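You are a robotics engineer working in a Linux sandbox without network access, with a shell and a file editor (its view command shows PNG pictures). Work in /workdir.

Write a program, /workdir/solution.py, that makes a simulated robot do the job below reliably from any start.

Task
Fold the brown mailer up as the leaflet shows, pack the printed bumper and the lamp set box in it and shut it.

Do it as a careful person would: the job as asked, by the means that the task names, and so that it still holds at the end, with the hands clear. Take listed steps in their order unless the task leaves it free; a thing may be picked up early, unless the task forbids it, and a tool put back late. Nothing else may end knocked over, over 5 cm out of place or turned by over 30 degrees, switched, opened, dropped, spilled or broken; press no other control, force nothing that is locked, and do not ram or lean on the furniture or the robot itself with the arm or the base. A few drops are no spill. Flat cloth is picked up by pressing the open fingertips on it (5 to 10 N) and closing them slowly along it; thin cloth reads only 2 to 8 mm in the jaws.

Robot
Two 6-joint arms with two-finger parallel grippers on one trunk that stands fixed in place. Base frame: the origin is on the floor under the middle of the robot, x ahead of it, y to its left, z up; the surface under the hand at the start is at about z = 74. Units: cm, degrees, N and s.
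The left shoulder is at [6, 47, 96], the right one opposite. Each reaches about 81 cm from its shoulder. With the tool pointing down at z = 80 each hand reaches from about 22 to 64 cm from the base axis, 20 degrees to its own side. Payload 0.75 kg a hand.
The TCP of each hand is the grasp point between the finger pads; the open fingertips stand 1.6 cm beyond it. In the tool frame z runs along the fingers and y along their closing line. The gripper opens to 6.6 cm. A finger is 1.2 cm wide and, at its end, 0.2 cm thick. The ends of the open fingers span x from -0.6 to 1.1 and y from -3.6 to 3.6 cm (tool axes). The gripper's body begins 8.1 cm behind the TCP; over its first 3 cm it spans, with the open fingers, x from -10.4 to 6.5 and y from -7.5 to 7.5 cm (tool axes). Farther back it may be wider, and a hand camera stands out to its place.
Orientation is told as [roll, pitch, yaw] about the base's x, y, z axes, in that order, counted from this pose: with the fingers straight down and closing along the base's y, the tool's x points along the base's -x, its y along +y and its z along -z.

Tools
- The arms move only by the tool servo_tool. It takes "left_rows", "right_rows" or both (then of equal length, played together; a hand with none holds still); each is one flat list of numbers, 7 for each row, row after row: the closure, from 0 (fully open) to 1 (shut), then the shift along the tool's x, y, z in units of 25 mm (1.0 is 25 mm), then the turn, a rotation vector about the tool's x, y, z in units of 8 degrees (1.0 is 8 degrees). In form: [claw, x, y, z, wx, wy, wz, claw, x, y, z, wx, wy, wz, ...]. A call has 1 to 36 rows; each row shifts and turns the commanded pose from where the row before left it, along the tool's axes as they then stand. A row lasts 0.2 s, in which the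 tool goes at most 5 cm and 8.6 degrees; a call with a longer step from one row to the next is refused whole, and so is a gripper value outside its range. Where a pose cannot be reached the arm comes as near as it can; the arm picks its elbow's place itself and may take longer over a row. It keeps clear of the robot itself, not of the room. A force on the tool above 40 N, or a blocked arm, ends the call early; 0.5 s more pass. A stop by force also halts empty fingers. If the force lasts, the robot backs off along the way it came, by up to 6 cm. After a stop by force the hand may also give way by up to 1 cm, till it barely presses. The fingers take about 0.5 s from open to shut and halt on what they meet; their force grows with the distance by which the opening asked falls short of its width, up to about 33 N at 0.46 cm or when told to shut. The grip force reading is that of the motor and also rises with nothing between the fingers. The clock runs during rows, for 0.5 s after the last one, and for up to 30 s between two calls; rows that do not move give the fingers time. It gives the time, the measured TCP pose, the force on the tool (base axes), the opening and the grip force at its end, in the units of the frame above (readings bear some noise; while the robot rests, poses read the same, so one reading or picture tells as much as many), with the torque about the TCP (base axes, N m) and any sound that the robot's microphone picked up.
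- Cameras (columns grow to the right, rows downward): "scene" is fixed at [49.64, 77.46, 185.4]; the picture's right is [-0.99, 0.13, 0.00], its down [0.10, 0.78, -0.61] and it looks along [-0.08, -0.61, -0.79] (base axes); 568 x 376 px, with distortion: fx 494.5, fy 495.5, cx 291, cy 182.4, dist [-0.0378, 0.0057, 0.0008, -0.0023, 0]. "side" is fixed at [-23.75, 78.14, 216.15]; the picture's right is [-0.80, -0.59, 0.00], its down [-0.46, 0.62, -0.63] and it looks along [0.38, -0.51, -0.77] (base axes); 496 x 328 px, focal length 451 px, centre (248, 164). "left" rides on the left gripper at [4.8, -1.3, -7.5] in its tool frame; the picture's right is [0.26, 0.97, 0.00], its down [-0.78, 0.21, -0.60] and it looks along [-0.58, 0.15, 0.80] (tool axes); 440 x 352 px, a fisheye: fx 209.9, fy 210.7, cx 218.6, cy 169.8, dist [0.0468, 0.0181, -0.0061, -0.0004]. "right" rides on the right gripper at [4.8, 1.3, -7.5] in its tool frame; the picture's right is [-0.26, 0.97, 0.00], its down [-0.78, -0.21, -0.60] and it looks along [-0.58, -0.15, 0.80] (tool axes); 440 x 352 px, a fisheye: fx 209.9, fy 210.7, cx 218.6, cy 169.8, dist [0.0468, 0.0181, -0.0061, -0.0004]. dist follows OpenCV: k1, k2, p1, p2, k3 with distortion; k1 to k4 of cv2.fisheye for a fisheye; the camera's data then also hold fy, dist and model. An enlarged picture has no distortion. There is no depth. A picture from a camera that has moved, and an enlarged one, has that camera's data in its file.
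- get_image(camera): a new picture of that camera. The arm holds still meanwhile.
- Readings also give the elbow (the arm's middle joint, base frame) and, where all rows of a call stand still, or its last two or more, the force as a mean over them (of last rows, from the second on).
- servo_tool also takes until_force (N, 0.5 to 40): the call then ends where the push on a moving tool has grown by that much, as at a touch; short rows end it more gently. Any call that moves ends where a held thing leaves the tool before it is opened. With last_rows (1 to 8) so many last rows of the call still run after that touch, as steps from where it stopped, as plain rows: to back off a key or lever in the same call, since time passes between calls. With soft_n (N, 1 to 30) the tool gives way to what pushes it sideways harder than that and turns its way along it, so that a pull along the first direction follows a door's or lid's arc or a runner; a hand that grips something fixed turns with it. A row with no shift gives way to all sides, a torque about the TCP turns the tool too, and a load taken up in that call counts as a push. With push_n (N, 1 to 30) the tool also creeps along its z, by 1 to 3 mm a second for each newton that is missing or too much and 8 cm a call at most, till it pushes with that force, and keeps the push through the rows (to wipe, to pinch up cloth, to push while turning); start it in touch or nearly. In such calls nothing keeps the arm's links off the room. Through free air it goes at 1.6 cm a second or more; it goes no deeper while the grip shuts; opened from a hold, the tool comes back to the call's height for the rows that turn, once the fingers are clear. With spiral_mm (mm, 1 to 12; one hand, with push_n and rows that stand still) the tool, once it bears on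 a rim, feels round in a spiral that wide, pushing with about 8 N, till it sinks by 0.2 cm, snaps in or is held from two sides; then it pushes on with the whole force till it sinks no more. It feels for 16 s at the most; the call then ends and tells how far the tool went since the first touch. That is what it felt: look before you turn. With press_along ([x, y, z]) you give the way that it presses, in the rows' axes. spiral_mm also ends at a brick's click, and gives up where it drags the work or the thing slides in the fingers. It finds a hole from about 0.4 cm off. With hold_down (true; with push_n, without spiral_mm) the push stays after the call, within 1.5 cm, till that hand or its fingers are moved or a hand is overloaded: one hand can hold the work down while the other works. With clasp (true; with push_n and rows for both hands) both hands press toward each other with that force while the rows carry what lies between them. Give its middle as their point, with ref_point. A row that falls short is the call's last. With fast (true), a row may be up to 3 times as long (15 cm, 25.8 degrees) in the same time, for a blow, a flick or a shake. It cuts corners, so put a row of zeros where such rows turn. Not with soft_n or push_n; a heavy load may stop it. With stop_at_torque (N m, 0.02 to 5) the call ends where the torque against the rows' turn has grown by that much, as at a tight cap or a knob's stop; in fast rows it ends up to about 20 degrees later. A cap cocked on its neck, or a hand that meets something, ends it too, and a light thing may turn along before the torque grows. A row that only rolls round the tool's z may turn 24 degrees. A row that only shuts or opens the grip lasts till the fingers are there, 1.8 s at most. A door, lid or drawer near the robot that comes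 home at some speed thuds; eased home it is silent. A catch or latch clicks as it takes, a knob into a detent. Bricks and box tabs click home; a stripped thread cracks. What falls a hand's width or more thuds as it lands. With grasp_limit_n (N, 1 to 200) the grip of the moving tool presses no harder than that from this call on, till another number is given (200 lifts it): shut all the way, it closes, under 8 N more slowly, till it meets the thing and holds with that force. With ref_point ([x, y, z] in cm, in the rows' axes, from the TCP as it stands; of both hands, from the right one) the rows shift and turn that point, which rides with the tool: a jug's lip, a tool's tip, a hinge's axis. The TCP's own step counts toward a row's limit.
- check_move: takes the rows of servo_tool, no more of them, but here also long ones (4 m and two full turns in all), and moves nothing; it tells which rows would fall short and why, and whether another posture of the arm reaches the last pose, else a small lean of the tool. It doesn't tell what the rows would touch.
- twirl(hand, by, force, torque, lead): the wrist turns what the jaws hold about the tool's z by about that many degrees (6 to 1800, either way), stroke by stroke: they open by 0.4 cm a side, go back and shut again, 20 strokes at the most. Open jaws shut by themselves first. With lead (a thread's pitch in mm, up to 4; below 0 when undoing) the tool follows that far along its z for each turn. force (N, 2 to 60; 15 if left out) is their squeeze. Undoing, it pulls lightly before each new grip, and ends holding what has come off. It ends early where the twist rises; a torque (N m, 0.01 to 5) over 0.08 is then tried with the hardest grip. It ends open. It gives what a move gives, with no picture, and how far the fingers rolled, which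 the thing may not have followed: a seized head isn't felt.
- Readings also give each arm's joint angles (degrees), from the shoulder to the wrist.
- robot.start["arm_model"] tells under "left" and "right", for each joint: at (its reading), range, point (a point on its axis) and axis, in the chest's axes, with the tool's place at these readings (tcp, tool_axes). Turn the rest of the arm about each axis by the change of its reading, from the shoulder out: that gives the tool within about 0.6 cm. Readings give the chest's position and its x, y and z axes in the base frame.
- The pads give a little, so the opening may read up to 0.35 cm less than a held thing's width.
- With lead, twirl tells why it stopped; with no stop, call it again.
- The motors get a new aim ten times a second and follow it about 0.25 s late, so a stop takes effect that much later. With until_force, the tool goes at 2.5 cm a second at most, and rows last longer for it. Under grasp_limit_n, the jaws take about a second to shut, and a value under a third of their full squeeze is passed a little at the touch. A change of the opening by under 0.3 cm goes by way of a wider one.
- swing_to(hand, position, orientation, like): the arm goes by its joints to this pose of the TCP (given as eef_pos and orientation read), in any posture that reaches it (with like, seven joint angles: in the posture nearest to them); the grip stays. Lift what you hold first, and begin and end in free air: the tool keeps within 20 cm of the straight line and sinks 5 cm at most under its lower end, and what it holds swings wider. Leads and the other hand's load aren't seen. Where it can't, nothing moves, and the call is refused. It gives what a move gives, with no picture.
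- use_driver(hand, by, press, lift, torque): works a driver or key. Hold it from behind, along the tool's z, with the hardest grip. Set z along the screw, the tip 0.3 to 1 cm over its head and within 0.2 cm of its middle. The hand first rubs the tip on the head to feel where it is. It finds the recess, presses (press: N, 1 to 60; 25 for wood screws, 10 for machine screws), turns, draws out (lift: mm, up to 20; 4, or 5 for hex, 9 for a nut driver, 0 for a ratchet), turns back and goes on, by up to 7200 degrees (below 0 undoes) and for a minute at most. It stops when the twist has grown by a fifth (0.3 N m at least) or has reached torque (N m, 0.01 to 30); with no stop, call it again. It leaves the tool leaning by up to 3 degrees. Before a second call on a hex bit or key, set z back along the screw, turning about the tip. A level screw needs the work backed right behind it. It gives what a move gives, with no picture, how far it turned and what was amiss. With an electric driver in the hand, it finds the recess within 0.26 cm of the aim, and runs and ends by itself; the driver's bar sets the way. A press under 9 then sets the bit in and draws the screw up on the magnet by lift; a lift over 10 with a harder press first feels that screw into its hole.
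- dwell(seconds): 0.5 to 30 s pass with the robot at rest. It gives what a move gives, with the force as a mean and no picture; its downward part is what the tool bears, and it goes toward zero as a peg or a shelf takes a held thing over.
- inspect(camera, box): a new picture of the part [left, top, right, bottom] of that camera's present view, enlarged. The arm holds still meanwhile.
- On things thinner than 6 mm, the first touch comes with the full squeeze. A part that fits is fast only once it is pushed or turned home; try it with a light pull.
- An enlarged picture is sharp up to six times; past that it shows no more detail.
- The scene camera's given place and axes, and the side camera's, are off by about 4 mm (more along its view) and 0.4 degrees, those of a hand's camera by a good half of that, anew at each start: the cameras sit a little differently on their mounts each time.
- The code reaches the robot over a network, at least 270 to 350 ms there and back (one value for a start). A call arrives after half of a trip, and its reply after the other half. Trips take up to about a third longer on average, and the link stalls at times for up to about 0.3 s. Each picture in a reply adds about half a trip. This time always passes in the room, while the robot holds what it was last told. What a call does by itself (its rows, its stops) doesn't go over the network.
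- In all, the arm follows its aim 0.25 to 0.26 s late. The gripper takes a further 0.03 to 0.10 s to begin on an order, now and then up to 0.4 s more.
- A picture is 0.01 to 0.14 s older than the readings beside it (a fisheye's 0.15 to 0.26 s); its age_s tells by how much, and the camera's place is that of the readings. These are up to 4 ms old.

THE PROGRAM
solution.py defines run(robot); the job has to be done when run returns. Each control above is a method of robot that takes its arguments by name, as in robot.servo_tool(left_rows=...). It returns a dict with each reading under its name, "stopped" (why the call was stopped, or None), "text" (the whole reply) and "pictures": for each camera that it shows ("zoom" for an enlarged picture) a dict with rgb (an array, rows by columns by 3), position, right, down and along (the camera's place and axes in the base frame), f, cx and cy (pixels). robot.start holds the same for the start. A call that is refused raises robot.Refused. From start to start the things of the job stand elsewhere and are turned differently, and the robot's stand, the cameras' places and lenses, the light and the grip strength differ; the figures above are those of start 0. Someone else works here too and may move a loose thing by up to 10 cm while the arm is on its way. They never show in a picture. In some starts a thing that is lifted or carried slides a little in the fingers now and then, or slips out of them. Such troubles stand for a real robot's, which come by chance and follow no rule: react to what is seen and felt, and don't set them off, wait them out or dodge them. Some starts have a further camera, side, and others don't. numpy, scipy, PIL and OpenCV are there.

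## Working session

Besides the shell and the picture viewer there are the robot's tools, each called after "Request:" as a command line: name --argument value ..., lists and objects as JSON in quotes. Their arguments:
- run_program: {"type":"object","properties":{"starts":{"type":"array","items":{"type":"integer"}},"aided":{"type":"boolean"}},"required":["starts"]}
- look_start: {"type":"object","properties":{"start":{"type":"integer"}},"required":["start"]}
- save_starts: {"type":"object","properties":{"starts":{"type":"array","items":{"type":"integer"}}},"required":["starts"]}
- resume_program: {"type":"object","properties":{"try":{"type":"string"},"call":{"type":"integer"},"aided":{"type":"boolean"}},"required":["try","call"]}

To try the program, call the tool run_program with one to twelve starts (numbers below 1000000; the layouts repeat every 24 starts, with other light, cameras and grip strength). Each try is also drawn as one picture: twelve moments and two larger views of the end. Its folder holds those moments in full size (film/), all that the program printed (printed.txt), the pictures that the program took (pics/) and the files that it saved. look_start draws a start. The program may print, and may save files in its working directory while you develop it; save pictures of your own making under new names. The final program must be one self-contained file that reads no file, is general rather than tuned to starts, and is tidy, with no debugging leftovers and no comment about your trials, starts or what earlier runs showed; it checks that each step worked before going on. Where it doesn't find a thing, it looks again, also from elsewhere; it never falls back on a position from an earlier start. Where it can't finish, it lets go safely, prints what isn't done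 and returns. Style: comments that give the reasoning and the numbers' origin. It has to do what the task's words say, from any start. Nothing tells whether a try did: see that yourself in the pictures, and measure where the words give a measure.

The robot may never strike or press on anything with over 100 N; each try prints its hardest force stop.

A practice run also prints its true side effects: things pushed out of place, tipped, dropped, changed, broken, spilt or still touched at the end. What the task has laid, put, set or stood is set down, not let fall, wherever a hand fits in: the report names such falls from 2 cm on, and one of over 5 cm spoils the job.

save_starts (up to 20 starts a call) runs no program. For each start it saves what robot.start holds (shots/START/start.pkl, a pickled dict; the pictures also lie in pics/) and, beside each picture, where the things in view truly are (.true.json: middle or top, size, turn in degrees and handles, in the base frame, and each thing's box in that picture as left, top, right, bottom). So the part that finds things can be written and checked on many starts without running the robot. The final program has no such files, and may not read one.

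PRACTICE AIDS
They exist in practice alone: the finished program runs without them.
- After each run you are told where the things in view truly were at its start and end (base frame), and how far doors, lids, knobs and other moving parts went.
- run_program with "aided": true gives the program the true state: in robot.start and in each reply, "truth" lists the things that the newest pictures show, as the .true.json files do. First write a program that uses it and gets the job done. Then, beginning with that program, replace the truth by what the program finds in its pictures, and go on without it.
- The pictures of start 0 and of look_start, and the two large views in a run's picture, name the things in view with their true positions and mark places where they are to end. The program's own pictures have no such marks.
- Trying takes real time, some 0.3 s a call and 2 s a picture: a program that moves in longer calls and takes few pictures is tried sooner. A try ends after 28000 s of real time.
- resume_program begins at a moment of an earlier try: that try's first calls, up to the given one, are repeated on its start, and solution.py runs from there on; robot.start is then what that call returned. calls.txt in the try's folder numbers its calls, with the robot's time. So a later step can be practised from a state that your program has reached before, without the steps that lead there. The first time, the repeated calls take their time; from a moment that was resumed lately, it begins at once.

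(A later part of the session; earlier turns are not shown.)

```bash
cd /workdir && cat src/d_shut.py src/e_job.py
```

```text
# ------------------------------------------------------------------------------------------------ packing and shutting

HINGE, LID = np.array([5.4, 5.93]), 9.97        # (X, z) of the lid's crease on the folded tray, and the lid's length
HAND_FOR = {BUMPER: 'left', LAMP: 'right'}
# The bumper is gripped off its middle, so that the fingers that lay it stand beside the lamp set box and not on it.
OFFSET = {BUMPER: 2.8, LAMP: 0.}
# Clear table on each side of the lid, beyond the side flaps and short of the leaflet.
PARKING = {item: np.array([53, 23 * SIDE[hand], TABLE]) for item, hand in HAND_FOR.items()}
# The outermost points of the gripper's body (hand camera, rail, far end), from the fingertips in the tool's axes.
BODY = np.array([[x, s * y, z] for x, y, z in ((6.6, 2.5, -8.7), (2.2, 7.5, -9), (-2.2, 7.5, -9), (-11, 2.5, -10.5)) for s in (1, -1)])


def on_lid(lid, tuck, along_lid, along_tuck):
    """(X, z) of a point on the lid or tuck flap; the angles count forward, the lid's from upright."""
    return HINGE + np.add(polar(along_lid, 90 + lid), polar(along_tuck, 90 + lid + tuck))


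class Packer(Folder):
    def inspect_tray(self, *hands):
        for pose in (BESIDE, P(-1, 15, 10, 0, 10, -90), P(-2, 24, 16, 0, 20, -90)):
            self.move({hand: [pose] for hand in hands}, 20, 80)
            for hand in hands:
                self.settle(hand)
            if self.refresh(*hands, cm=0.5, deg=1):
                return
        raise Unfinished('the folded tray is not to be seen as it should stand')

    def wing(self, hand):
        self.over(hand, -90, OPEN)
        for attempt in range(3):
            self.inspect_tray(hand)
            if self.sweep(hand, BACK, 5.6, 7.7, 10.2, 2, 3.9, 0.5 + 0.5 * attempt):
                return
        raise Unfinished(f'the {hand} wing is not folded in')

    def tuck(self, hand):
        """Pinches the tuck flap from above and folds it forward, while bending the lid back out of the way of the packing."""
        def T(lid, tuck, gap=0., up=1.7):
            x, z = on_lid(lid, tuck, LID - 0.1, up)
            return P(x, 4.5, z, -lid - tuck, 12, 90, gap)
        for _ in range(3):
            self.inspect_tray(hand)
            self.over(hand, 90, OPEN)
            self.go(hand, [P(0, 17, 22, 0, 15, 90), T(-2, 0, OPEN, 7)], 20, 80)
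            self.settle(hand)
            self.go(hand, [T(-2, 0, OPEN), T(-2, 0, 2), T(-2, 0), T(-2, 0)], 10)
            if self.width(hand) > PINCHED:
                break
            self.go(hand, [T(-2, 0, OPEN), T(-2, 0, OPEN, 7), P(0, 17, 22, 0, 15, 90)])
            self.over(hand, -90, OPEN)
        else:
            raise Unfinished('the tuck flap could not be gripped')
        # The flap goes only to 108 degrees: it is to spring against the inside of the front wall and so keep the lid shut.
        for lid, tuck in ((-5, 20), (-15, 40), (-32, 60), (-50, 80), (-65, 96), (-76, 108)):
            self.go(hand, [T(lid + 6, tuck - 8), T(lid, tuck)], 6)
        self.wait(4)
        if self.width(hand) < PINCHED:
            raise Unfinished('the tuck flap slipped from the fingers')
        self.go(hand, [T(-64, 94), T(-52, 78), T(-40, 62), T(-40, 62, 3), T(-40, 62, 3)], 6)
        self.go(hand, [T(-40, 62, 3, 7.5), P(0, 15, 22, 0, 10, 90, 3)], 15)

    def find_item(self, item):
        """(centre, direction) of a thing on the table, seen by a fixed camera or from places above its own side of the table."""
        hand = HAND_FOR[item]
        for place in (None, (42, 40), (32, 34), (50, 30), (36, 20)):
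            if place:
                self.go(hand, [P(*place, 22, 0, 0, -90)], 20, 80, frame=ROOM)
            for views in (lambda: [self.view(hand)], self.fixed_views):
                # A score is the coloured share of the outline less that of a ring round it; 1 is a perfect match.
                score, centre, axis = max((view.spot(item, [42, 0], 55) for view in views()), key=lambda match: match[0])
                if score > 0.62:
                    return centre, axis
        raise Unfinished(f'the {item} was not found')

    def grip_for(self, item, centre, axis):
        """The most comfortable grip across the thing: its frame, and (offset along the thing, lean back, lean out)."""
        hand, usual = HAND_FOR[item], (OFFSET[item], 0, 0)

        def cost(option):
            frame, (offset, *lean) = option
            amiss = 0
            for z in (11, 0.5):
                tip, R = self.pose(hand, self.resolve(hand, P(0, offset, z, *lean, -90), frame))
                joints, reach = ik(hand, tip, R)
                turned = ik(hand, tip, attitude(hand, 0, 0, 0, -90))[0][5] + SIDE[hand] * frame[1]
                wrist_roll = abs(turned + wrap(joints[5] - turned))
                # The body keeps a centimetre off the robot's own stand (x < 17.5, z < 84), and off the tray and its open lid.
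                body = tip + BODY @ R.T
                x, y, height = self.local(body).T
                in_stand = np.minimum(18.5 - body[:, 0], 85.2 - body[:, 2]).max()
                in_tray = np.min([x + 7, 19 - x, 10 - abs(y), np.where(x < 4, 7.5, 20) - height], 0).max() * self.tray
                amiss = max(amiss, reach - 59, wrist_roll - 163, in_stand, in_tray / 3)
            return wrist_roll + 200 * (option[1] != usual) + 200 * any(lean) + 1000 * amiss
        frames = [(np.r_[centre[:2], TABLE], wrap(axis - 90) + turn) for turn in (-180, 0, 180)]
        grips = [(share * OFFSET[item], *lean) for share in (1, 0, -1) for lean in ((0, 0), (20, 0), (-20, 0), (0, 20), (0, -20))]
        return min(((frame, grip) for frame in frames for grip in grips), key=cost)

    def lift_item(self, item, centre, axis):
        """Takes the thing up; gives the grip and the height at which the fingers met the table, or None."""
        hand, width = HAND_FOR[item], SIZE[item][1]
        # The hand hovers and looks till the thing is where it was last seen, since it may have been moved meanwhile.
        for _ in range(5):
            frame, grip = self.grip_for(item, centre, axis)
            F = lambda z, gap=OPEN: P(0, grip[0], z, *grip[1:], -90, gap)
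            self.go(hand, [F(11)], 20, 80, frame=frame)
            self.settle(hand)
            before = centre, axis
            score, centre, axis = self.view(hand).spot(item, centre, 14)
            if score < 0.5:
                return None
            if np.linalg.norm(centre - before[0]) < 0.6 and abs(wrap(2 * (axis - before[1]))) < 12:
                break
        frame, gap = (np.r_[centre[:2], TABLE], frame[1] + wrap(2 * (axis - before[1])) / 2), min(OPEN, width + 3)
        # The fingers feel for the table, so that the thing can later be set down to the millimetre. Friction alone reads under 20 N.
        lead = [F(3, gap), F(1, gap)]
        for aim in np.arange(0.1, -1.6, -0.3):
            moved = self.go(hand, lead + [F(aim, gap)], 10, frame=frame)
            lead = []
            if not moved or self.lag(hand)[2] > 0.3 or self.reply[hand + '_contact_force'][2] > 20:
                break
        floor = self.read(hand)[0][2] - TABLE
        if floor < 1.2:
            self.go(hand, [F(floor + 0.45, gap), F(floor + 0.45, width + 0.5), *[F(floor + 0.45, 0)] * 2], 10, frame=frame)
            self.carrying = abs(self.width(hand) - width + 0.15) < 0.4
        if self.carrying and self.go(hand, [F(4.5, 0)], 10, frame=frame):
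            return grip, floor
        self.carrying = False
        self.go(hand, [F(max(floor, 0) + 0.5, gap)] * 2 + [F(11, gap)], 10, frame=frame)
        return None

    def carry(self, hand, path, *pace, **options):
        """Whether the thing is still in the fingers at the end of the path."""
        self.carrying = self.go(hand, path, *pace, **options) and self.width(hand) > 1.2
        return self.carrying

    def bring(self, hand, y, above):
        """Carries the thing low over the table, and over the wall (6 high) only at the last, while the other hand watches the tray."""
        if not self.carry(hand, [P(-2, y, 4.5, 0, 0, -90, 0)], 15, 60):
            return False
        self.refresh(OTHER[hand], cm=0.3, deg=1)
        if not self.carry(hand, [P(-2, y - 4, 8, 0, 0, -90, 0), above], 15, 60):
            return False
        self.settle(hand)
        return True

    def lay_lamp(self, hand, floor):
        """Sets the lamp set box down mid-tray, where the fingers have room to open, and pushes it back to leave room for the bumper."""
        F = lambda x, z, back, gap, jaw=0: P(x, 2.5, floor + z, back, 0, -90, gap, jaw)
        if self.bring(hand, 20, F(-0.5, 8, -5, 0)) and self.carry(hand, [F(0.2, 3, -2, 0), F(0.2, 0.9, 0, 0), F(0.2, 0.9, 0, 0)], 6):
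            self.carrying = False
            self.go(hand, [F(0.2, 0.9, 0, 4.8)] * 2)
            self.go(hand, [F(-1.2, 1.1, -9, 4.7, -1), F(-0.1, 1.1, -18, 4.6, -1), F(-0.1, 1.1, -18, 4.6, -1)], 3)
            self.go(hand, [F(-0.8, 2.6, -14, 4.6, -1), F(-3, 9, -10, 4.6, -1)], 12)

    def lay_bumper(self, hand, floor):
        """Sets the bumper down in the front half, off the front wall where the tuck flap comes down."""
        F = lambda x, z, back, gap: P(x, 3, floor + z, back, 0, -90, gap)
        down = [F(-1.5, 4, 2, 0), F(-1.95, 2.4, 6, 0), F(-1.95, 1, 7, 0), F(-1.95, 1, 7, 0)]
        if self.bring(hand, 25, F(-1.5, 8, 0, 0)) and self.carry(hand, down, 6):
            self.carrying = False
            self.go(hand, [F(-1.9, 1, 7, 3.0)] * 2)
            self.go(hand, [F(-1.6, 3.5, 5, 3.0), F(-1.5, 9, 0, 3.0)], 12)

    def park(self, item, grip, floor):
        hand, frame = HAND_FOR[item], (PARKING[item], 0.)
        F = lambda z, gap: P(0, grip[0], floor + z, *grip[1:], -90, gap)
        if self.carry(hand, [F(4.5, 0)], 15, 60, frame=frame) and self.carry(hand, [F(0.5, 0)] * 2, 6, frame=frame):
            self.carrying = False
            self.go(hand, [F(0.5, SIZE[item][1] + 1.5)] * 2, frame=frame)

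    def withdraw(self, hand):
        """Lifts the fingers straight up, clear of the tray. Anything that is still in them is set down first."""
        self.carrying = False
        if self.goal[hand][7] < 0.5 and self.width(hand) > 1.2:
            self.step(hand, [(0, min(0, TABLE + 0.3 - self.goal[hand][2]), 0)], 3, until_force=15)
            self.step(hand, [(0, 0, min(OPEN, self.width(hand) + 0.8))] * 3)
        self.step(hand, [(0, max(0, TABLE + 11 - self.goal[hand][2]), self.goal[hand][7])], 12)

    def clear_away(self, item):
        """Parks the thing if it lies where the mailer's side flaps (to Y = 21) or its lid (to Y = 12.5) will be worked."""
        for _ in range(5):
            centre, axis = self.find_item(item)
            outline = [centre + rot('Z', axis) @ [i * SIZE[item][0], j * SIZE[item][1], 0] for i in (-0.5, 0, 0.5) for j in (-0.5, 0.5)]
            if all(abs(y - 0.5) > (24 if x < 48 else 15) for x, y, _ in outline):
                return
            grip = self.lift_item(item, centre, axis)
            if grip:
                self.park(item, *grip)
            self.withdraw(HAND_FOR[item])
        raise Unfinished(f'the {item} lies in the way')

    def packed(self, item):
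        hand = HAND_FOR[item]
        for pose in (P(-3, 11, 14, 0, 5, -90), P(-3, 16, 14, 0, 15, -90), P(-2, 6, 14, -5, 0, -90)):
            self.go(hand, [pose], 20, 80)
            score, centre, _ = self.view(hand).spot(item, self.origin, 9)
            x, y, _ = self.local(centre)
            if score > 0.45 and abs(x) < 4.5 and abs(y) < 7:
                return True
        return False

    def square_tray(self):
        """Looks where the tray stands, and brings it back to where both hands reach it if it has been moved."""
        self.inspect_tray(*SIDE)
        if np.linalg.norm(self.origin - [37.5, -1, TABLE]) > 4 or abs(self.heading) > 9:
            self.grab('left', 2, 8, 37, 3)
            self.ungrab('left')
            self.inspect_tray(*SIDE)

    def pack(self, item):
        hand = HAND_FOR[item]
        for _ in range(7):
            self.square_tray()
            grip = self.lift_item(item, *self.find_item(item))
            # Only the usual grip fits into the tray; with any other, the thing is parked and taken anew.
            if grip and grip[0] != (OFFSET[item], 0, 0):
                self.park(item, *grip)
            elif grip:
                (self.lay_lamp if item == LAMP else self.lay_bumper)(hand, grip[1])
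            self.withdraw(hand)
            if grip and self.packed(item):
                return
        raise Unfinished(f'the {item} is not packed')

    def hold_rim(self, hand):
        """Presses the open fingertips on a side wall's ridge, leaning out of the lid's way."""
        F = lambda z: P(0, 8.45, z, 0, 45, 90, OPEN)
        self.over(hand, 90, OPEN)
        self.go(hand, [F(9)], 20, 80)
        self.settle(hand)
        self.go(hand, [F(6.9), F(6.4)], 5)
        self.press(hand, 15)

    def shut(self, hand, leaning_back):
        """Shuts the lid with one hand: the rear finger lies on the lid, and the front one curls the tuck flap in behind the wall."""
        def behind(lid, tuck, y=2.):
            x, z = on_lid(lid, tuck, LID, 3.4) + polar(0.15, lid + tuck)
            return P(x, y, z, 45, np.interp(lid, [-45, 20], [68, 55]), -90, 5.8, -1)

        def cap(lid, tuck, up=0.):
            # The fingers bear about 3 cm to each side of the crease; nearer to it, the front one would slide over the corner.
            rear = on_lid(lid, 0, LID - 3, 0) + polar(0.15, lid)
            front = on_lid(lid, tuck, LID, 3.3) + polar(0.15, lid + tuck)
            back = np.degrees(np.arctan2(front[1] - rear[1], rear[0] - front[0]))
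            out = np.clip(back, 12, 50)
            x, z = rear + polar(0.55 * np.sin(np.radians(out)), 90 - back)
            return P(x, 2, z + up, back, out, -90, np.linalg.norm(front - rear), 1)
        if leaning_back:
            self.go(hand, [P(2, 20, 19, 10, 50, -90), behind(-45, 45, 15)], 20, 60)
            self.settle(hand)
            self.go(hand, [behind(-45, 45)], 15)
            self.go(hand, [behind(-30, 58), behind(-15, 62), behind(0, 68)], 6, 30)
        else:
            self.go(hand, [P(0, 16, 22, 10, 20, -90), cap(32, 15, 4)], 20, 60)
            self.settle(hand)
        self.go(hand, [cap(32, 15), cap(46, 15)], 6, 30)
        # The flap's end passes inside the front wall only if it is curled past 105 degrees while the lid goes from 55 to 68.
        for lid, tuck in ((47, 45), (48, 70), (50, 92), (52, 112), (60, 113), (68, 112)):
            self.go(hand, [cap(lid, tuck)], 4, 25)
        self.go(hand, [cap(71, 90), cap(74, 50), cap(76, -10)], 4, 30)
        for lid in (84, 90, 95):
            self.go(hand, [cap(lid, -10)], 3, 30)
        self.wait(3)
        self.go(hand, [cap(86, -10)], 1)
        self.go(hand, [cap(86, -10, 5)], 8)

    def is_shut(self, hand):
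        """Beyond the dark side wall, a shut lid shows twice as bright. With the flap outside it springs ajar, and all is dark there."""
        self.go(hand, [BESIDE], 20, 80)
        view, s = self.view(hand), SIDE[hand]
        light = lambda ys, zs: view.sample(view.light, view.project(
            np.array([self.world([x, s * y, z]) for x in np.linspace(-3.5, 3.5, 15) for y in ys for z in zs])))
        lid, wall = light(np.linspace(5, 7.2, 5), [6.1]), light([8.95], np.linspace(1.5, 4.5, 5))
        return np.percentile(lid, 15) - np.median(wall) > np.log(1.25)


# ------------------------------------------------------------------------------------------------------------- the job

class Job(Packer):
    def prepare(self):
        self.find_blank()
        # Both hands reach the mailer best from x = 36 to 40; it is not pushed farther than it lay, toward the leaflet.
        self.place = float(np.clip(self.world([4, 0, 0])[0] - 5.5, 36, 40))
        # Twice, since the mailer may at first cover a parking place or sweep over it, and may push a thing as it slides.
        for _ in range(2):
            for item in (BUMPER, LAMP):
                if abs(wrap(self.heading)) < 45 and not any(self.on_card(PARKING[item] + [0, y, 0], 2) for y in (-5, 0, 5)):
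                    self.clear_away(item)
            self.find_again()
            self.drag(self.place)
        self.survey()

    def raise_walls(self):
        self.wall(FRONT, self.place)
        self.drag(36)
        self.wall(BACK, 36)

    def fold_ears(self):
        # The front wall is held leaning a little outward, so that its ears' tips stay clear of the slots in the base.
        self.grab('right', 2.5, 35, 40.5, -1.5)
        self.ear('left', FRONT)
        self.ear('left', BACK)
        self.ungrab('right')
        self.inspect_side('left')
        self.grab('left', 2.5, 35, 40.5, -1.5)
        self.ear('right', FRONT)
        self.ear('right', BACK)

    def roll_sides(self):
        self.nudge('right')
        self.side_wall('right')
        self.ungrab('left')
        self.inspect_side('left')
        # With one side rolled the tray's weight lies off centre; it is held near its middle so that it does not tip.
        self.grab('right', 1, 42, 40.5, 0)
        self.side_wall('left')
        self.tray = True

    def fold_lid(self):
        # The wings come first, while the lid's own crease is still stiff and holds it upright.
        self.wing('left')
        self.over('left', -90, OPEN)
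        self.ungrab('right')
        self.inspect_tray(*SIDE)
        self.grab('left', 2, 8, 37, 3)
        self.wing('right')
        self.tuck('right')
        self.over('right', -90, OPEN)
        self.ungrab('left')

    def pack_both(self):
        self.pack(LAMP)
        self.pack(BUMPER)

    def close(self):
        self.square_tray()
        self.hold_rim('right')
        for attempt in range(4):
            self.shut('left', attempt == 0)
            if self.is_shut('left'):
                break
        self.relax('right')
        self.step('right', [(0, 5, OPEN)])
        self.over('right', -90, OPEN)
        # A lid that is not caught creeps open within seconds.
        self.wait(6)
        if not self.is_shut('left'):
            raise Unfinished('the lid does not stay shut')

    def let_go(self):
        for hand in SIDE:
            self.restart(hand)
            if self.width(hand) < 1.2:
                self.step(hand, [(0, 0, 3)] * 3)
            self.withdraw(hand)


def run(robot):
    job = Job(robot)
    steps = [('lay the mailer ready', job.prepare),
             ('fold the front and back walls up', job.raise_walls),
             ('fold the ears in', job.fold_ears),
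             ('raise and roll the side walls', job.roll_sides),
             ('fold the wings and the tuck flap', job.fold_lid),
             ('pack the lamp set box and the bumper', job.pack_both),
             ('shut the lid', job.close)]
    for i, (_, step) in enumerate(steps):
        try:
            step()
        except (Unfinished, robot.Refused) as trouble:
            print(f'Stopped: {trouble}. Not done: ' + '; '.join(name for name, _ in steps[i:]) + '.')
            job.let_go()
            return
    print('The mailer is folded, packed and shut.')
```

```bash
cd /workdir && cat src/a_core.py; cat dev/bot.py dev/sab.py dev/r1.py; cat mk.sh mks.sh fin.sh show.sh
```

```text
"""Folds the brown mailer as its leaflet shows, packs the printed bumper and the lamp set box in it and shuts it.

Units are cm, degrees, N and s. The mailer's frame has its origin on the table under the middle of the base panel, X toward
the lid and Y to the left. The mailer is first slid square in front of the robot, lid away, where both hands reach it alike;
so way points are written for the left hand and mirrored for the right one. At each fold one hand holds and the other folds.

A crease keeps only a little over half of a fold, so each panel is folded far past the angle at which it is to stay.
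"""
import re

import cv2
import numpy as np
from scipy.spatial.transform import Rotation as Rot

# ---------------------------------------------------------------------------------------------------------------- arms

SIDE = {'left': 1, 'right': -1}
OTHER = {'left': 'right', 'right': 'left'}
TABLE = 74.0
OPEN = 6.6
DOWN = np.diag([-1., 1., -1.])          # the tool's axes at orientation [0, 0, 0]
TIP = np.array([0.25, 0., 1.6])         # the middle of the finger ends, in the tool frame
# From the arm model: shoulder to elbow, elbow to wrist, wrist to TCP, and the angle by which the elbow is set forward.
UPPER, FORE, HAND, CRANK = 30.59, 30.0, 19.97, 11.31
# Friction makes each joint trail its command by about this much, and the shoulder sags; both are added to the commands.
PLAY = np.array([0.22, 1.15, 0.5, 0.3, 0.35, 0.3])
SAG = np.array([0., -0.2, 0., 0., 0., 0.])


def rot(axes, angles):
    return Rot.from_euler(axes, angles, degrees=True).as_matrix()


def unit(v):
    return np.asarray(v, float) / np.linalg.norm(v)


def angle_of(R):
    return np.degrees(Rot.from_matrix(R).magnitude())


def wrap(deg):
    return (deg + 180) % 360 - 180


def polar(r, deg):
    return r * np.cos(np.radians(deg)), r * np.sin(np.radians(deg))


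def ik(hand, tip, R):
    """The six joint angles for a pose of the fingertips, and the wrist's distance from the shoulder."""
    s = SIDE[hand]
    w = tip - R @ TIP - HAND * R[:, 2] - [6., 47. * s, 96.]
    azimuth, far = np.arctan2(w[1], w[0]), np.linalg.norm(w)
    d = min(far, UPPER + FORE - 1e-3)
    line = np.arctan2(np.hypot(w[0], w[1]), w[2])
    upper = line - np.arccos((UPPER**2 + d**2 - FORE**2) / (2 * UPPER * d))
    fore = line + np.arccos((FORE**2 + d**2 - UPPER**2) / (2 * FORE * d))
    wrist = Rot.from_matrix(Rot.from_euler('ZY', [azimuth, fore]).as_matrix().T @ R).as_euler('ZYZ', degrees=True)
    shoulder = np.degrees(upper) - CRANK
    return np.array([-s * np.degrees(azimuth), shoulder, np.degrees(fore) - shoulder, -s * wrist[0], wrist[1], -s * wrist[2]]), far


def fk(hand, q):
    s = SIDE[hand]
    azimuth, upper, fore = np.radians([-s * q[0], q[1] + CRANK, q[1] + q[2]])
    out, up = UPPER * np.sin(upper) + FORE * np.sin(fore), UPPER * np.cos(upper) + FORE * np.cos(fore)
    wrist = np.array([6 + out * np.cos(azimuth), 47 * s + out * np.sin(azimuth), 96 + up])
    R = Rot.from_euler('ZY', [azimuth, fore]).as_matrix() @ rot('ZYZ', [-s * q[3], q[4], -s * q[5]])
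    return wrist + HAND * R[:, 2] + R @ TIP, R


def attitude(hand, heading, back, out, roll):
    s = SIDE[hand]
    return rot('ZYX', [heading, back, -s * out]) @ rot('Z', s * roll) @ DOWN


def P(x, y, z, back=0., out=0., roll=0., gap=OPEN, jaw=0):
    """A way point for the fingertips.

    back leans the hand toward the lid and out toward its own side. At roll 0 and -180 the fingers close along Y; at -90 and
    90 they close along X, with the hand camera outward and inward. gap is the opening. The point is the middle between the
    fingers or, with jaw = 1 or -1, the pad of one of them, which then stays put while the opening changes.
    """
    return np.array([x, y, z, back, out, roll, gap, jaw], float)


class Arms:
    """Turns way points into servo rows, allowing for the arms' friction and for the errors that the cameras have shown."""

    def __init__(self, robot):
        self.robot, self.reply, self.clicks, self.carrying = robot, robot.start, 0, False
        self.origin, self.heading = np.array([35., 0., TABLE]), 0.
        # For each hand: the goal (tip, heading, back, out, roll, gap), the pose last commanded, the side of its play on
        # which each joint stands, and the errors (6 joint zeros, 3 of the shoulder's place, 6 of the camera's mount).
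        self.goal, self.sent, self.slack, self.error = {}, {}, {}, {}
        for hand in SIDE:
            self.goal[hand] = np.r_[np.zeros(7), self.reply[hand + '_width']]
            self.error[hand] = np.zeros(15)
            self.restart(hand)

    def call(self, name, **args):
        reply = getattr(self.robot, name)(**args)
        if 'left_eef_pos' in reply:
            self.reply = reply
        self.clicks += 'click' in reply['text']
        return reply

    def raw(self, hand):
        R = rot('xyz', self.reply[hand + '_orientation']) @ DOWN
        return np.array(self.reply[hand + '_eef_pos']) + R @ TIP, R

    def read(self, hand):
        """The pose of the fingertips, corrected by the arm's errors."""
        (tip, R), error = self.raw(hand), self.error[hand]
        q = ik(hand, tip, R)[0]
        (p0, R0), (p1, R1) = fk(hand, q), fk(hand, q + error[:6])
        return tip + p1 - p0 + error[6:9], R1 @ R0.T @ R

    def restart(self, hand):
        """After a stop the robot commands the measured pose, so the goal is set to it too."""
        self.sent[hand], (tip, R) = self.raw(hand), self.read(hand)
        s, g = SIDE[hand], self.goal[hand]
        back, out, roll = Rot.from_matrix(rot('Z', -g[3]) @ R @ DOWN).as_euler('YXZ', degrees=True)
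        self.goal[hand] = np.r_[tip, g[3], back, -s * out, wrap(s * roll - g[6]) + g[6], g[7]]
        self.slack[hand] = np.zeros(6)

    def settle(self, hand):
        """In free air: takes the gap between reading and goal as an error in the command last sent."""
        tip, R = self.read(hand)
        goal_tip, goal_R = self.pose(hand, self.goal[hand])
        p, sent_R = self.sent[hand]
        self.sent[hand] = p + tip - goal_tip, R @ goal_R.T @ sent_R

    def world(self, p):
        return self.origin + rot('Z', self.heading) @ np.asarray(p, float)

    def local(self, p):
        return (np.asarray(p, float) - self.origin) @ rot('Z', self.heading)

    def resolve(self, hand, p, frame=None):
        s, (origin, heading) = SIDE[hand], frame or (self.origin, self.heading)
        R = attitude(hand, heading, *p[3:6])
        tip = origin + rot('Z', heading) @ [p[0], s * p[1], p[2]] - s * p[7] * p[6] / 2 * R[:, 1]
        return np.r_[tip, heading, p[3:7]]

    def pose(self, hand, goal):
        return goal[:3], attitude(hand, *goal[3:7])

    def lag(self, hand):
        """How far the hand is held off its goal. The arm is a spring, so this tells of a touch better than the force does."""
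        return rot('Z', -self.heading) @ (self.read(hand)[0] - self.goal[hand][:3]) * [1, SIDE[hand], 1]

    def width(self, hand):
        return self.reply[hand + '_width']

    def move(self, paths, speed=12., turn=40., frame=None, **options):
        """Runs the hands' way points together, in the mailer's frame or another (origin, heading); False if it was stopped."""
        steps = {h: [] for h in paths}
        at = {h: self.goal[h] for h in paths}
        for i in range(max(len(path) for path in paths.values())):
            to = {h: self.resolve(h, path[min(i, len(path) - 1)], frame) for h, path in paths.items()}
            seconds = max(max(np.linalg.norm(d[:3]) / speed, np.linalg.norm(d[3:7]) / turn, abs(d[7]) / 10)
                          for d in (to[h] - at[h] for h in paths))
            n = max(1, int(np.ceil(seconds / 0.2 - 1e-6)))
            for h in paths:
                steps[h] += [at[h] + (to[h] - at[h]) * (j + 1) / n for j in range(n)]
            at = to
        return self.follow(steps, **options)

    def go(self, hand, path, *pace, **options):
        return self.move({hand: path}, *pace, **options)

    def both(self, path, *pace, **options):
        return self.move({hand: path for hand in SIDE}, *pace, **options)

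    def step(self, hand, moves, *pace, **options):
        """Way points (x, z, gap) counted from the hand's present goal, in its present attitude."""
        g = self.goal[hand]
        return self.go(hand, [P(x, 0, z, *g[4:7], gap) for x, z, gap in moves], *pace, frame=(g[:3], g[3]), **options)

    def follow(self, steps, **options):
        rows, step_of_row = {h: [] for h in steps}, []
        joints = {h: ik(h, self.goal[h][:3] - self.error[h][6:9], self.pose(h, self.goal[h])[1])[0] for h in steps}
        for i in range(len(next(iter(steps.values())))):
            aim = {}
            for h in steps:
                tip, R = self.pose(h, steps[h][i])
                q = ik(h, tip - self.error[h][6:9], R)[0]
                # A joint's play is taken up in the way that it turns; under 0.08 degrees a row, only in part.
                self.slack[h] = np.clip(self.slack[h] + (q - joints[h]) / 0.08, -1, 1)
                joints[h], aim[h] = q, fk(h, q - self.error[h][:6] + self.slack[h] * PLAY + SAG)
            # A row may take 5 cm and 8.6 degrees at the most.
            n = int(np.ceil(max(max(np.linalg.norm(aim[h][0] - self.sent[h][0]) / 4.6,
                                    angle_of(self.sent[h][1].T @ aim[h][1]) / 8.4, 1) for h in steps)))
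            step_of_row += [i] * n
            for h in steps:
                (p0, R0), (p1, R1) = self.sent[h], aim[h]
                twist = Rot.from_matrix(R0.T @ R1).as_rotvec() / n
                for j in range(1, n + 1):
                    p, R = self.sent[h]
                    next_p, next_R = p0 + (p1 - p0) * j / n, R0 @ Rot.from_rotvec(twist * j).as_matrix()
                    shift = R.T @ (next_p - next_R @ TIP - p + R @ TIP)
                    rows[h].append([np.clip(1 - steps[h][i][7] / OPEN, 0, 1), *(shift / 2.5), *(np.degrees(twist) / 8)])
                    self.sent[h] = next_p, next_R
                self.goal[h] = steps[h][i]
        for i in range(0, len(step_of_row), 36):
            reply = self.call('servo_tool', **{h + '_rows': [float(v) for row in rows[h][i:i + 36] for v in row] for h in rows}, **options)
            if reply['stopped'] or 'short' in reply['text']:
                for h in SIDE:
                    self.restart(h)
                # Card that slides out from between the fingers ends a call too; that is no trouble unless a thing is carried.
                slid = re.search(r'row (\d+).*left the tool', reply['stopped'] or '')
                if not slid or self.carrying:
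                    return False
                done = step_of_row[min(i + int(slid[1]), len(step_of_row)) - 1]
                return self.follow({h: path[done:] for h, path in steps.items()}, **options)
        return True

    def press(self, hand, newton):
        """Presses straight down, and keeps pressing while the other hand works."""
        along = self.sent[hand][1].T @ [0., 0., -1.]
        claw = float(np.clip(1 - self.goal[hand][7] / OPEN, 0, 1))
        self.call('servo_tool', **{hand + '_rows': [claw, 0, 0, 0, 0, 0, 0] * 8}, push_n=newton,
                  press_along=[float(v) for v in along], hold_down=True)

    def relax(self, hand):
        """Ends a press: a stop on force sets the command to the measured pose, so the load goes without a sideways jerk."""
        self.restart(hand)
        self.step(hand, [(0, -1.2, self.goal[hand][7])], 2, until_force=1)

    def wait(self, seconds):
        self.call('dwell', seconds=seconds)
class Bot(Dev,Job):
    def lag(s,h):
        return np.array([0,1.5,.45]) if s.mock else super().lag(h)
    def width(s,h): return s.mw if s.mock else super().width(h)
    mw=.5; mi={BUMPER:([23,23,75],26),LAMP:([36.4,-25.1,75],-59)}
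    def park(s,it,*a): super().park(it,*a); s.mi[it]=([52,23*SIDE[HAND_FOR[it]],75],90)
    def lift_edge(s,*a):
        r=super().lift_edge(*a); s.L('   edge dy',round(r,2)); return 0 if s.mock else r
    def match(s,h,picture):
        return (.8,50) if s.mock else super().match(h,picture)
    def look(s,h,picture):
        if s.mock:
            s.robot.r['truth'][0].update(centre=[*s.origin[:2],74.1],yaw=s.heading-90); s.take(s.robot.r); return True
        import pickle; pickle.dump((h,picture,{k:v for k,v in s.reply.items() if k not in('pictures','truth')},s.dump(),s.true),open(f'look{s.n:03d}{h[0]}.pkl','wb'))
        ok=super().look(h,picture); m,q,n,v=View.seen; f=lambda v,n=1:','.join(f'{x:.{n}f}' for x in v)
        s.L(f"{s.n} look {h[0]} {'ok' if ok else 'BAD'} q{q:.2f} n{n} m{f(m[:3])} r{f(np.degrees(m[3:]))}"+(f" |box {f(s.local(s.true[0])[:2])} {wrap(s.true[1]-s.heading):.1f}" if s.true else ''))
        im=v.cam['rgb'][:,:,::-1].copy(); Ln=s.lines
        for p,c in zip(v.project(Ln[:,:3]),Ln[:,9]): cv2.circle(im,(int(p[0]*4+.5),int(p[1]*4+.5)),5,(255,0,0) if c else (0,0,255),-1,cv2.LINE_AA,2)
        cv2.imwrite(f'l{s.n:03d}{h[0]}.jpg',im)
        return ok
    gauge=None
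    def dump(s): return {k:getattr(s,k) for k in('origin','heading','error','doubt','lying','standing','tray','goal','sent','slack','ang','place') if hasattr(s,k)}
    def load(s,blob):
        import pickle,base64
        for k,v in pickle.loads(base64.b64decode(blob)).items(): setattr(s,k,v)
        if s.mock:
            for h in SIDE: p,R=s.sent[h]; s.robot.r[h+'_eef_pos']=p-R@TIP; s.robot.r[h+'_orientation']=Rot.from_matrix(R@DOWN).as_euler('xyz',degrees=True)
        s.shown=dict(s.ang)
    def in_sight(s,v): r=super().in_sight(v); s.lines=placed(r,s.origin,s.heading); return r
    def save(s,name):
        import pickle; s.L('MARK',name,s.n); pickle.dump(s.dump(),open(name+'.pkl','wb'))
    def fake(s,**k):
        if s.mock: s.ang.update(k)
    def find_item(s,it):
        r=super().find_item(it); t=s.items.get(it)
        s.L(s.n,'found',it,np.round(r[0][:2],1),round(r[1]),t and (t['centre'],t['yaw'])); return r
    def lift_item(s,it,*a):
        s.mw=SIZE[it][1]-.15; r=super().lift_item(it,*a); s.L(s.n,'lifted',it,r,s.width(HAND_FOR[it])); return r
    def withdraw(s,h): s.mw=.5; super().withdraw(h)
    def press(s,h,n): super().press(h,n); s.status('pressed',[h])
    def is_shut(s,h):
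        r=super().is_shut(h); s.L(s.n,'is_shut',r); s.state(); return r or s.mock
    def packed(s,it):
        r=super().packed(it); s.L(s.n,'packed',it,r); s.where(); return r
    def refresh(s,*h,**k):
        r=super().refresh(*h,**k)
        if not r: s.L(s.n,'REFRESH FAILED')
        return r
    def wall(s,*e): super().wall(*e); s.state()
    def ear(s,h,e): super().ear(h,e); s.fake(**{h[0].upper()+NAME[e][0]+'e':100})
    def side_wall(s,h): s.state(); super().side_wall(h); s.state(); s.fake(**{h[0].upper()+k:90 for k in'oti'})
    def wing(s,h): super().wing(h); s.fake(**{h[0].upper()+'w':100})
    def tuck(s,h): super().tuck(h); s.fake(lid=-35,tuck=58); s.state()
    def close(s): s.fake(lid=0,tuck=0,Lw=0,Rw=0,B=0); super().close()
    def where(s):
        for n,t in s.items.items():
            if n in('printed bumper','lamp set box'): s.L('   ITEM',n,s.local(t['centre']).round(1),round(wrap(t['yaw']-s.heading)),t['tilt'])
    def shot(s,h,pose=None):
        import pickle
        if pose is not None: s.go(h,[pose],20,80)
        if s.mock: return
        picture=s.call('get_image',camera=h)['pictures'][h]
        pickle.dump((h,picture,{k:v for k,v in s.reply.items() if k not in('pictures','truth')},s.dump(),s.true),open(f'look{s.n:03d}.pkl','wb'))
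        cv2.imwrite(f's{s.n:03d}.jpg',picture['rgb'][:,:,::-1])
_reg=View.register
def reg_(v,*a):
    r=_reg(v,*a); View.seen=r[0],r[2],r[3],v; return r
View.register=reg_
_spot=View.spot
def spot_(v,it,c,reach):
    if type(BOT.robot).__name__=='M':
        if reach<10: return .9,BOT.origin,90.
        if reach<20: return .9,np.array(c),BOT.la
        c,a=BOT.mi[it]; BOT.la=a; return .9,np.array(c,float),a
    r=_spot(v,it,c,reach); t=BOT.items.get(it)
    BOT.L(BOT.n,'spot',it[:7],f'r{reach} {r[0]:.2f}',t and ((r[1]-t['centre'])[:2].round(1),round(wrap(2*(r[2]-t['yaw']))/2)))
    if reach<20: cv2.imwrite(f's{BOT.n:03d}.jpg',v.cam['rgb'][:,:,::-1])
    return r
View.spot=spot_
STAGES=['prepare','raise_walls','fold_ears','roll_sides','fold_lid','pack_both','close']
def stages(b,names):
    global BOT; BOT=b
    try:
        for n in names:
            if n=='raise_walls': b.fake(F=85,B=85) if 0 else 0
            getattr(b,n)(); b.state(); b.save(n); b.L('   clock',b.reply['clock'])
        b.zoom('scene',(0,0,5),14); b.state(); b.where(); b.L('DONE')
    except Unfinished as e: b.L('UNFINISHED',e); b.state(); b.zoom('scene',(0,0,5),14); b.let_go()
# sabotage to exercise the retries; mode by layout heading
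class Sab(Bot):
    def __init__(s,robot):
        super().__init__(robot); s.mode=MODES.get(round(wrap(s.true[1])),'') if not s.mock else 'tdsDT'; s.L('MODE',s.mode); s.cnt={}
    def go(s,hand,path,*a,**k):
        f=sys._getframe(1); name=f.f_code.co_name; line=f.f_lineno-f.f_code.co_firstlineno
        import linecache; src=SRC[f.f_lineno-1]
        def first(key,n=1):
            s.cnt[key]=s.cnt.get(key,0)+1
            if s.cnt[key]<=n: s.L('   SKIP',key); return True
        if 't' in s.mode and name=='side_wall' and hand=='right' and 'O(9 + y' in src and first('tilt',3): return True
        if 'T' in s.mode and name=='side_wall' and hand=='left' and 'O(9 + y' in src and first('tiltL',3): return True
        if 'd' in s.mode and name=='roll' and hand=='left' and ('outer(1.3, 0.75' in src and first('drag',3) or 'on_top(5.6)' in src and first('seat')): return True
        if 'D' in s.mode and name=='roll' and hand=='right' and ('outer(1.3, 0.75' in src and first('dragR',3) or 'on_top(5.6)' in src and first('seatR')): return True
        if 's' in s.mode and name=='shut' and '[cap(lid, tuck)]' in src and first('curl',6): return True
        return super().go(hand,path,*a,**k)
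def run(robot):
    stages(Sab(robot),STAGES)
def run(robot):
    stages(Bot(robot),STAGES)
cat src/a_core.py src/b_see.py src/c_fold.py src/d_shut.py src/e_job.py dev/devlib.py dev/bot.py "$@" > solution.py
# mks.sh "{heading:mode}"
sh mk.sh dev/sab.py
python3 - "$1" <<'P'
import sys
s=open('solution.py').read()
open('solution.py','w').write(s+'\nMODES=%s\nSRC=%r\n'%(sys.argv[1],[l if any(k in l for k in('O(9 + y','outer(1.3','on_top(5.6','cap(lid, tuck)')) else '' for l in s.split('\n')]))
P
cat src/a_core.py src/b_see.py src/c_fold.py src/d_shut.py src/e_job.py > solution.py
# show.sh run from to
sed -n "/$2/,/$3/p" runs/$1/log.txt | grep -vE "seek|touch|TEXT|STOP" | sed -E 's/ F-?[0-9]+,-?[0-9]+,-?[0-9]+//; s/!!.*//' | cut -c1-120
```

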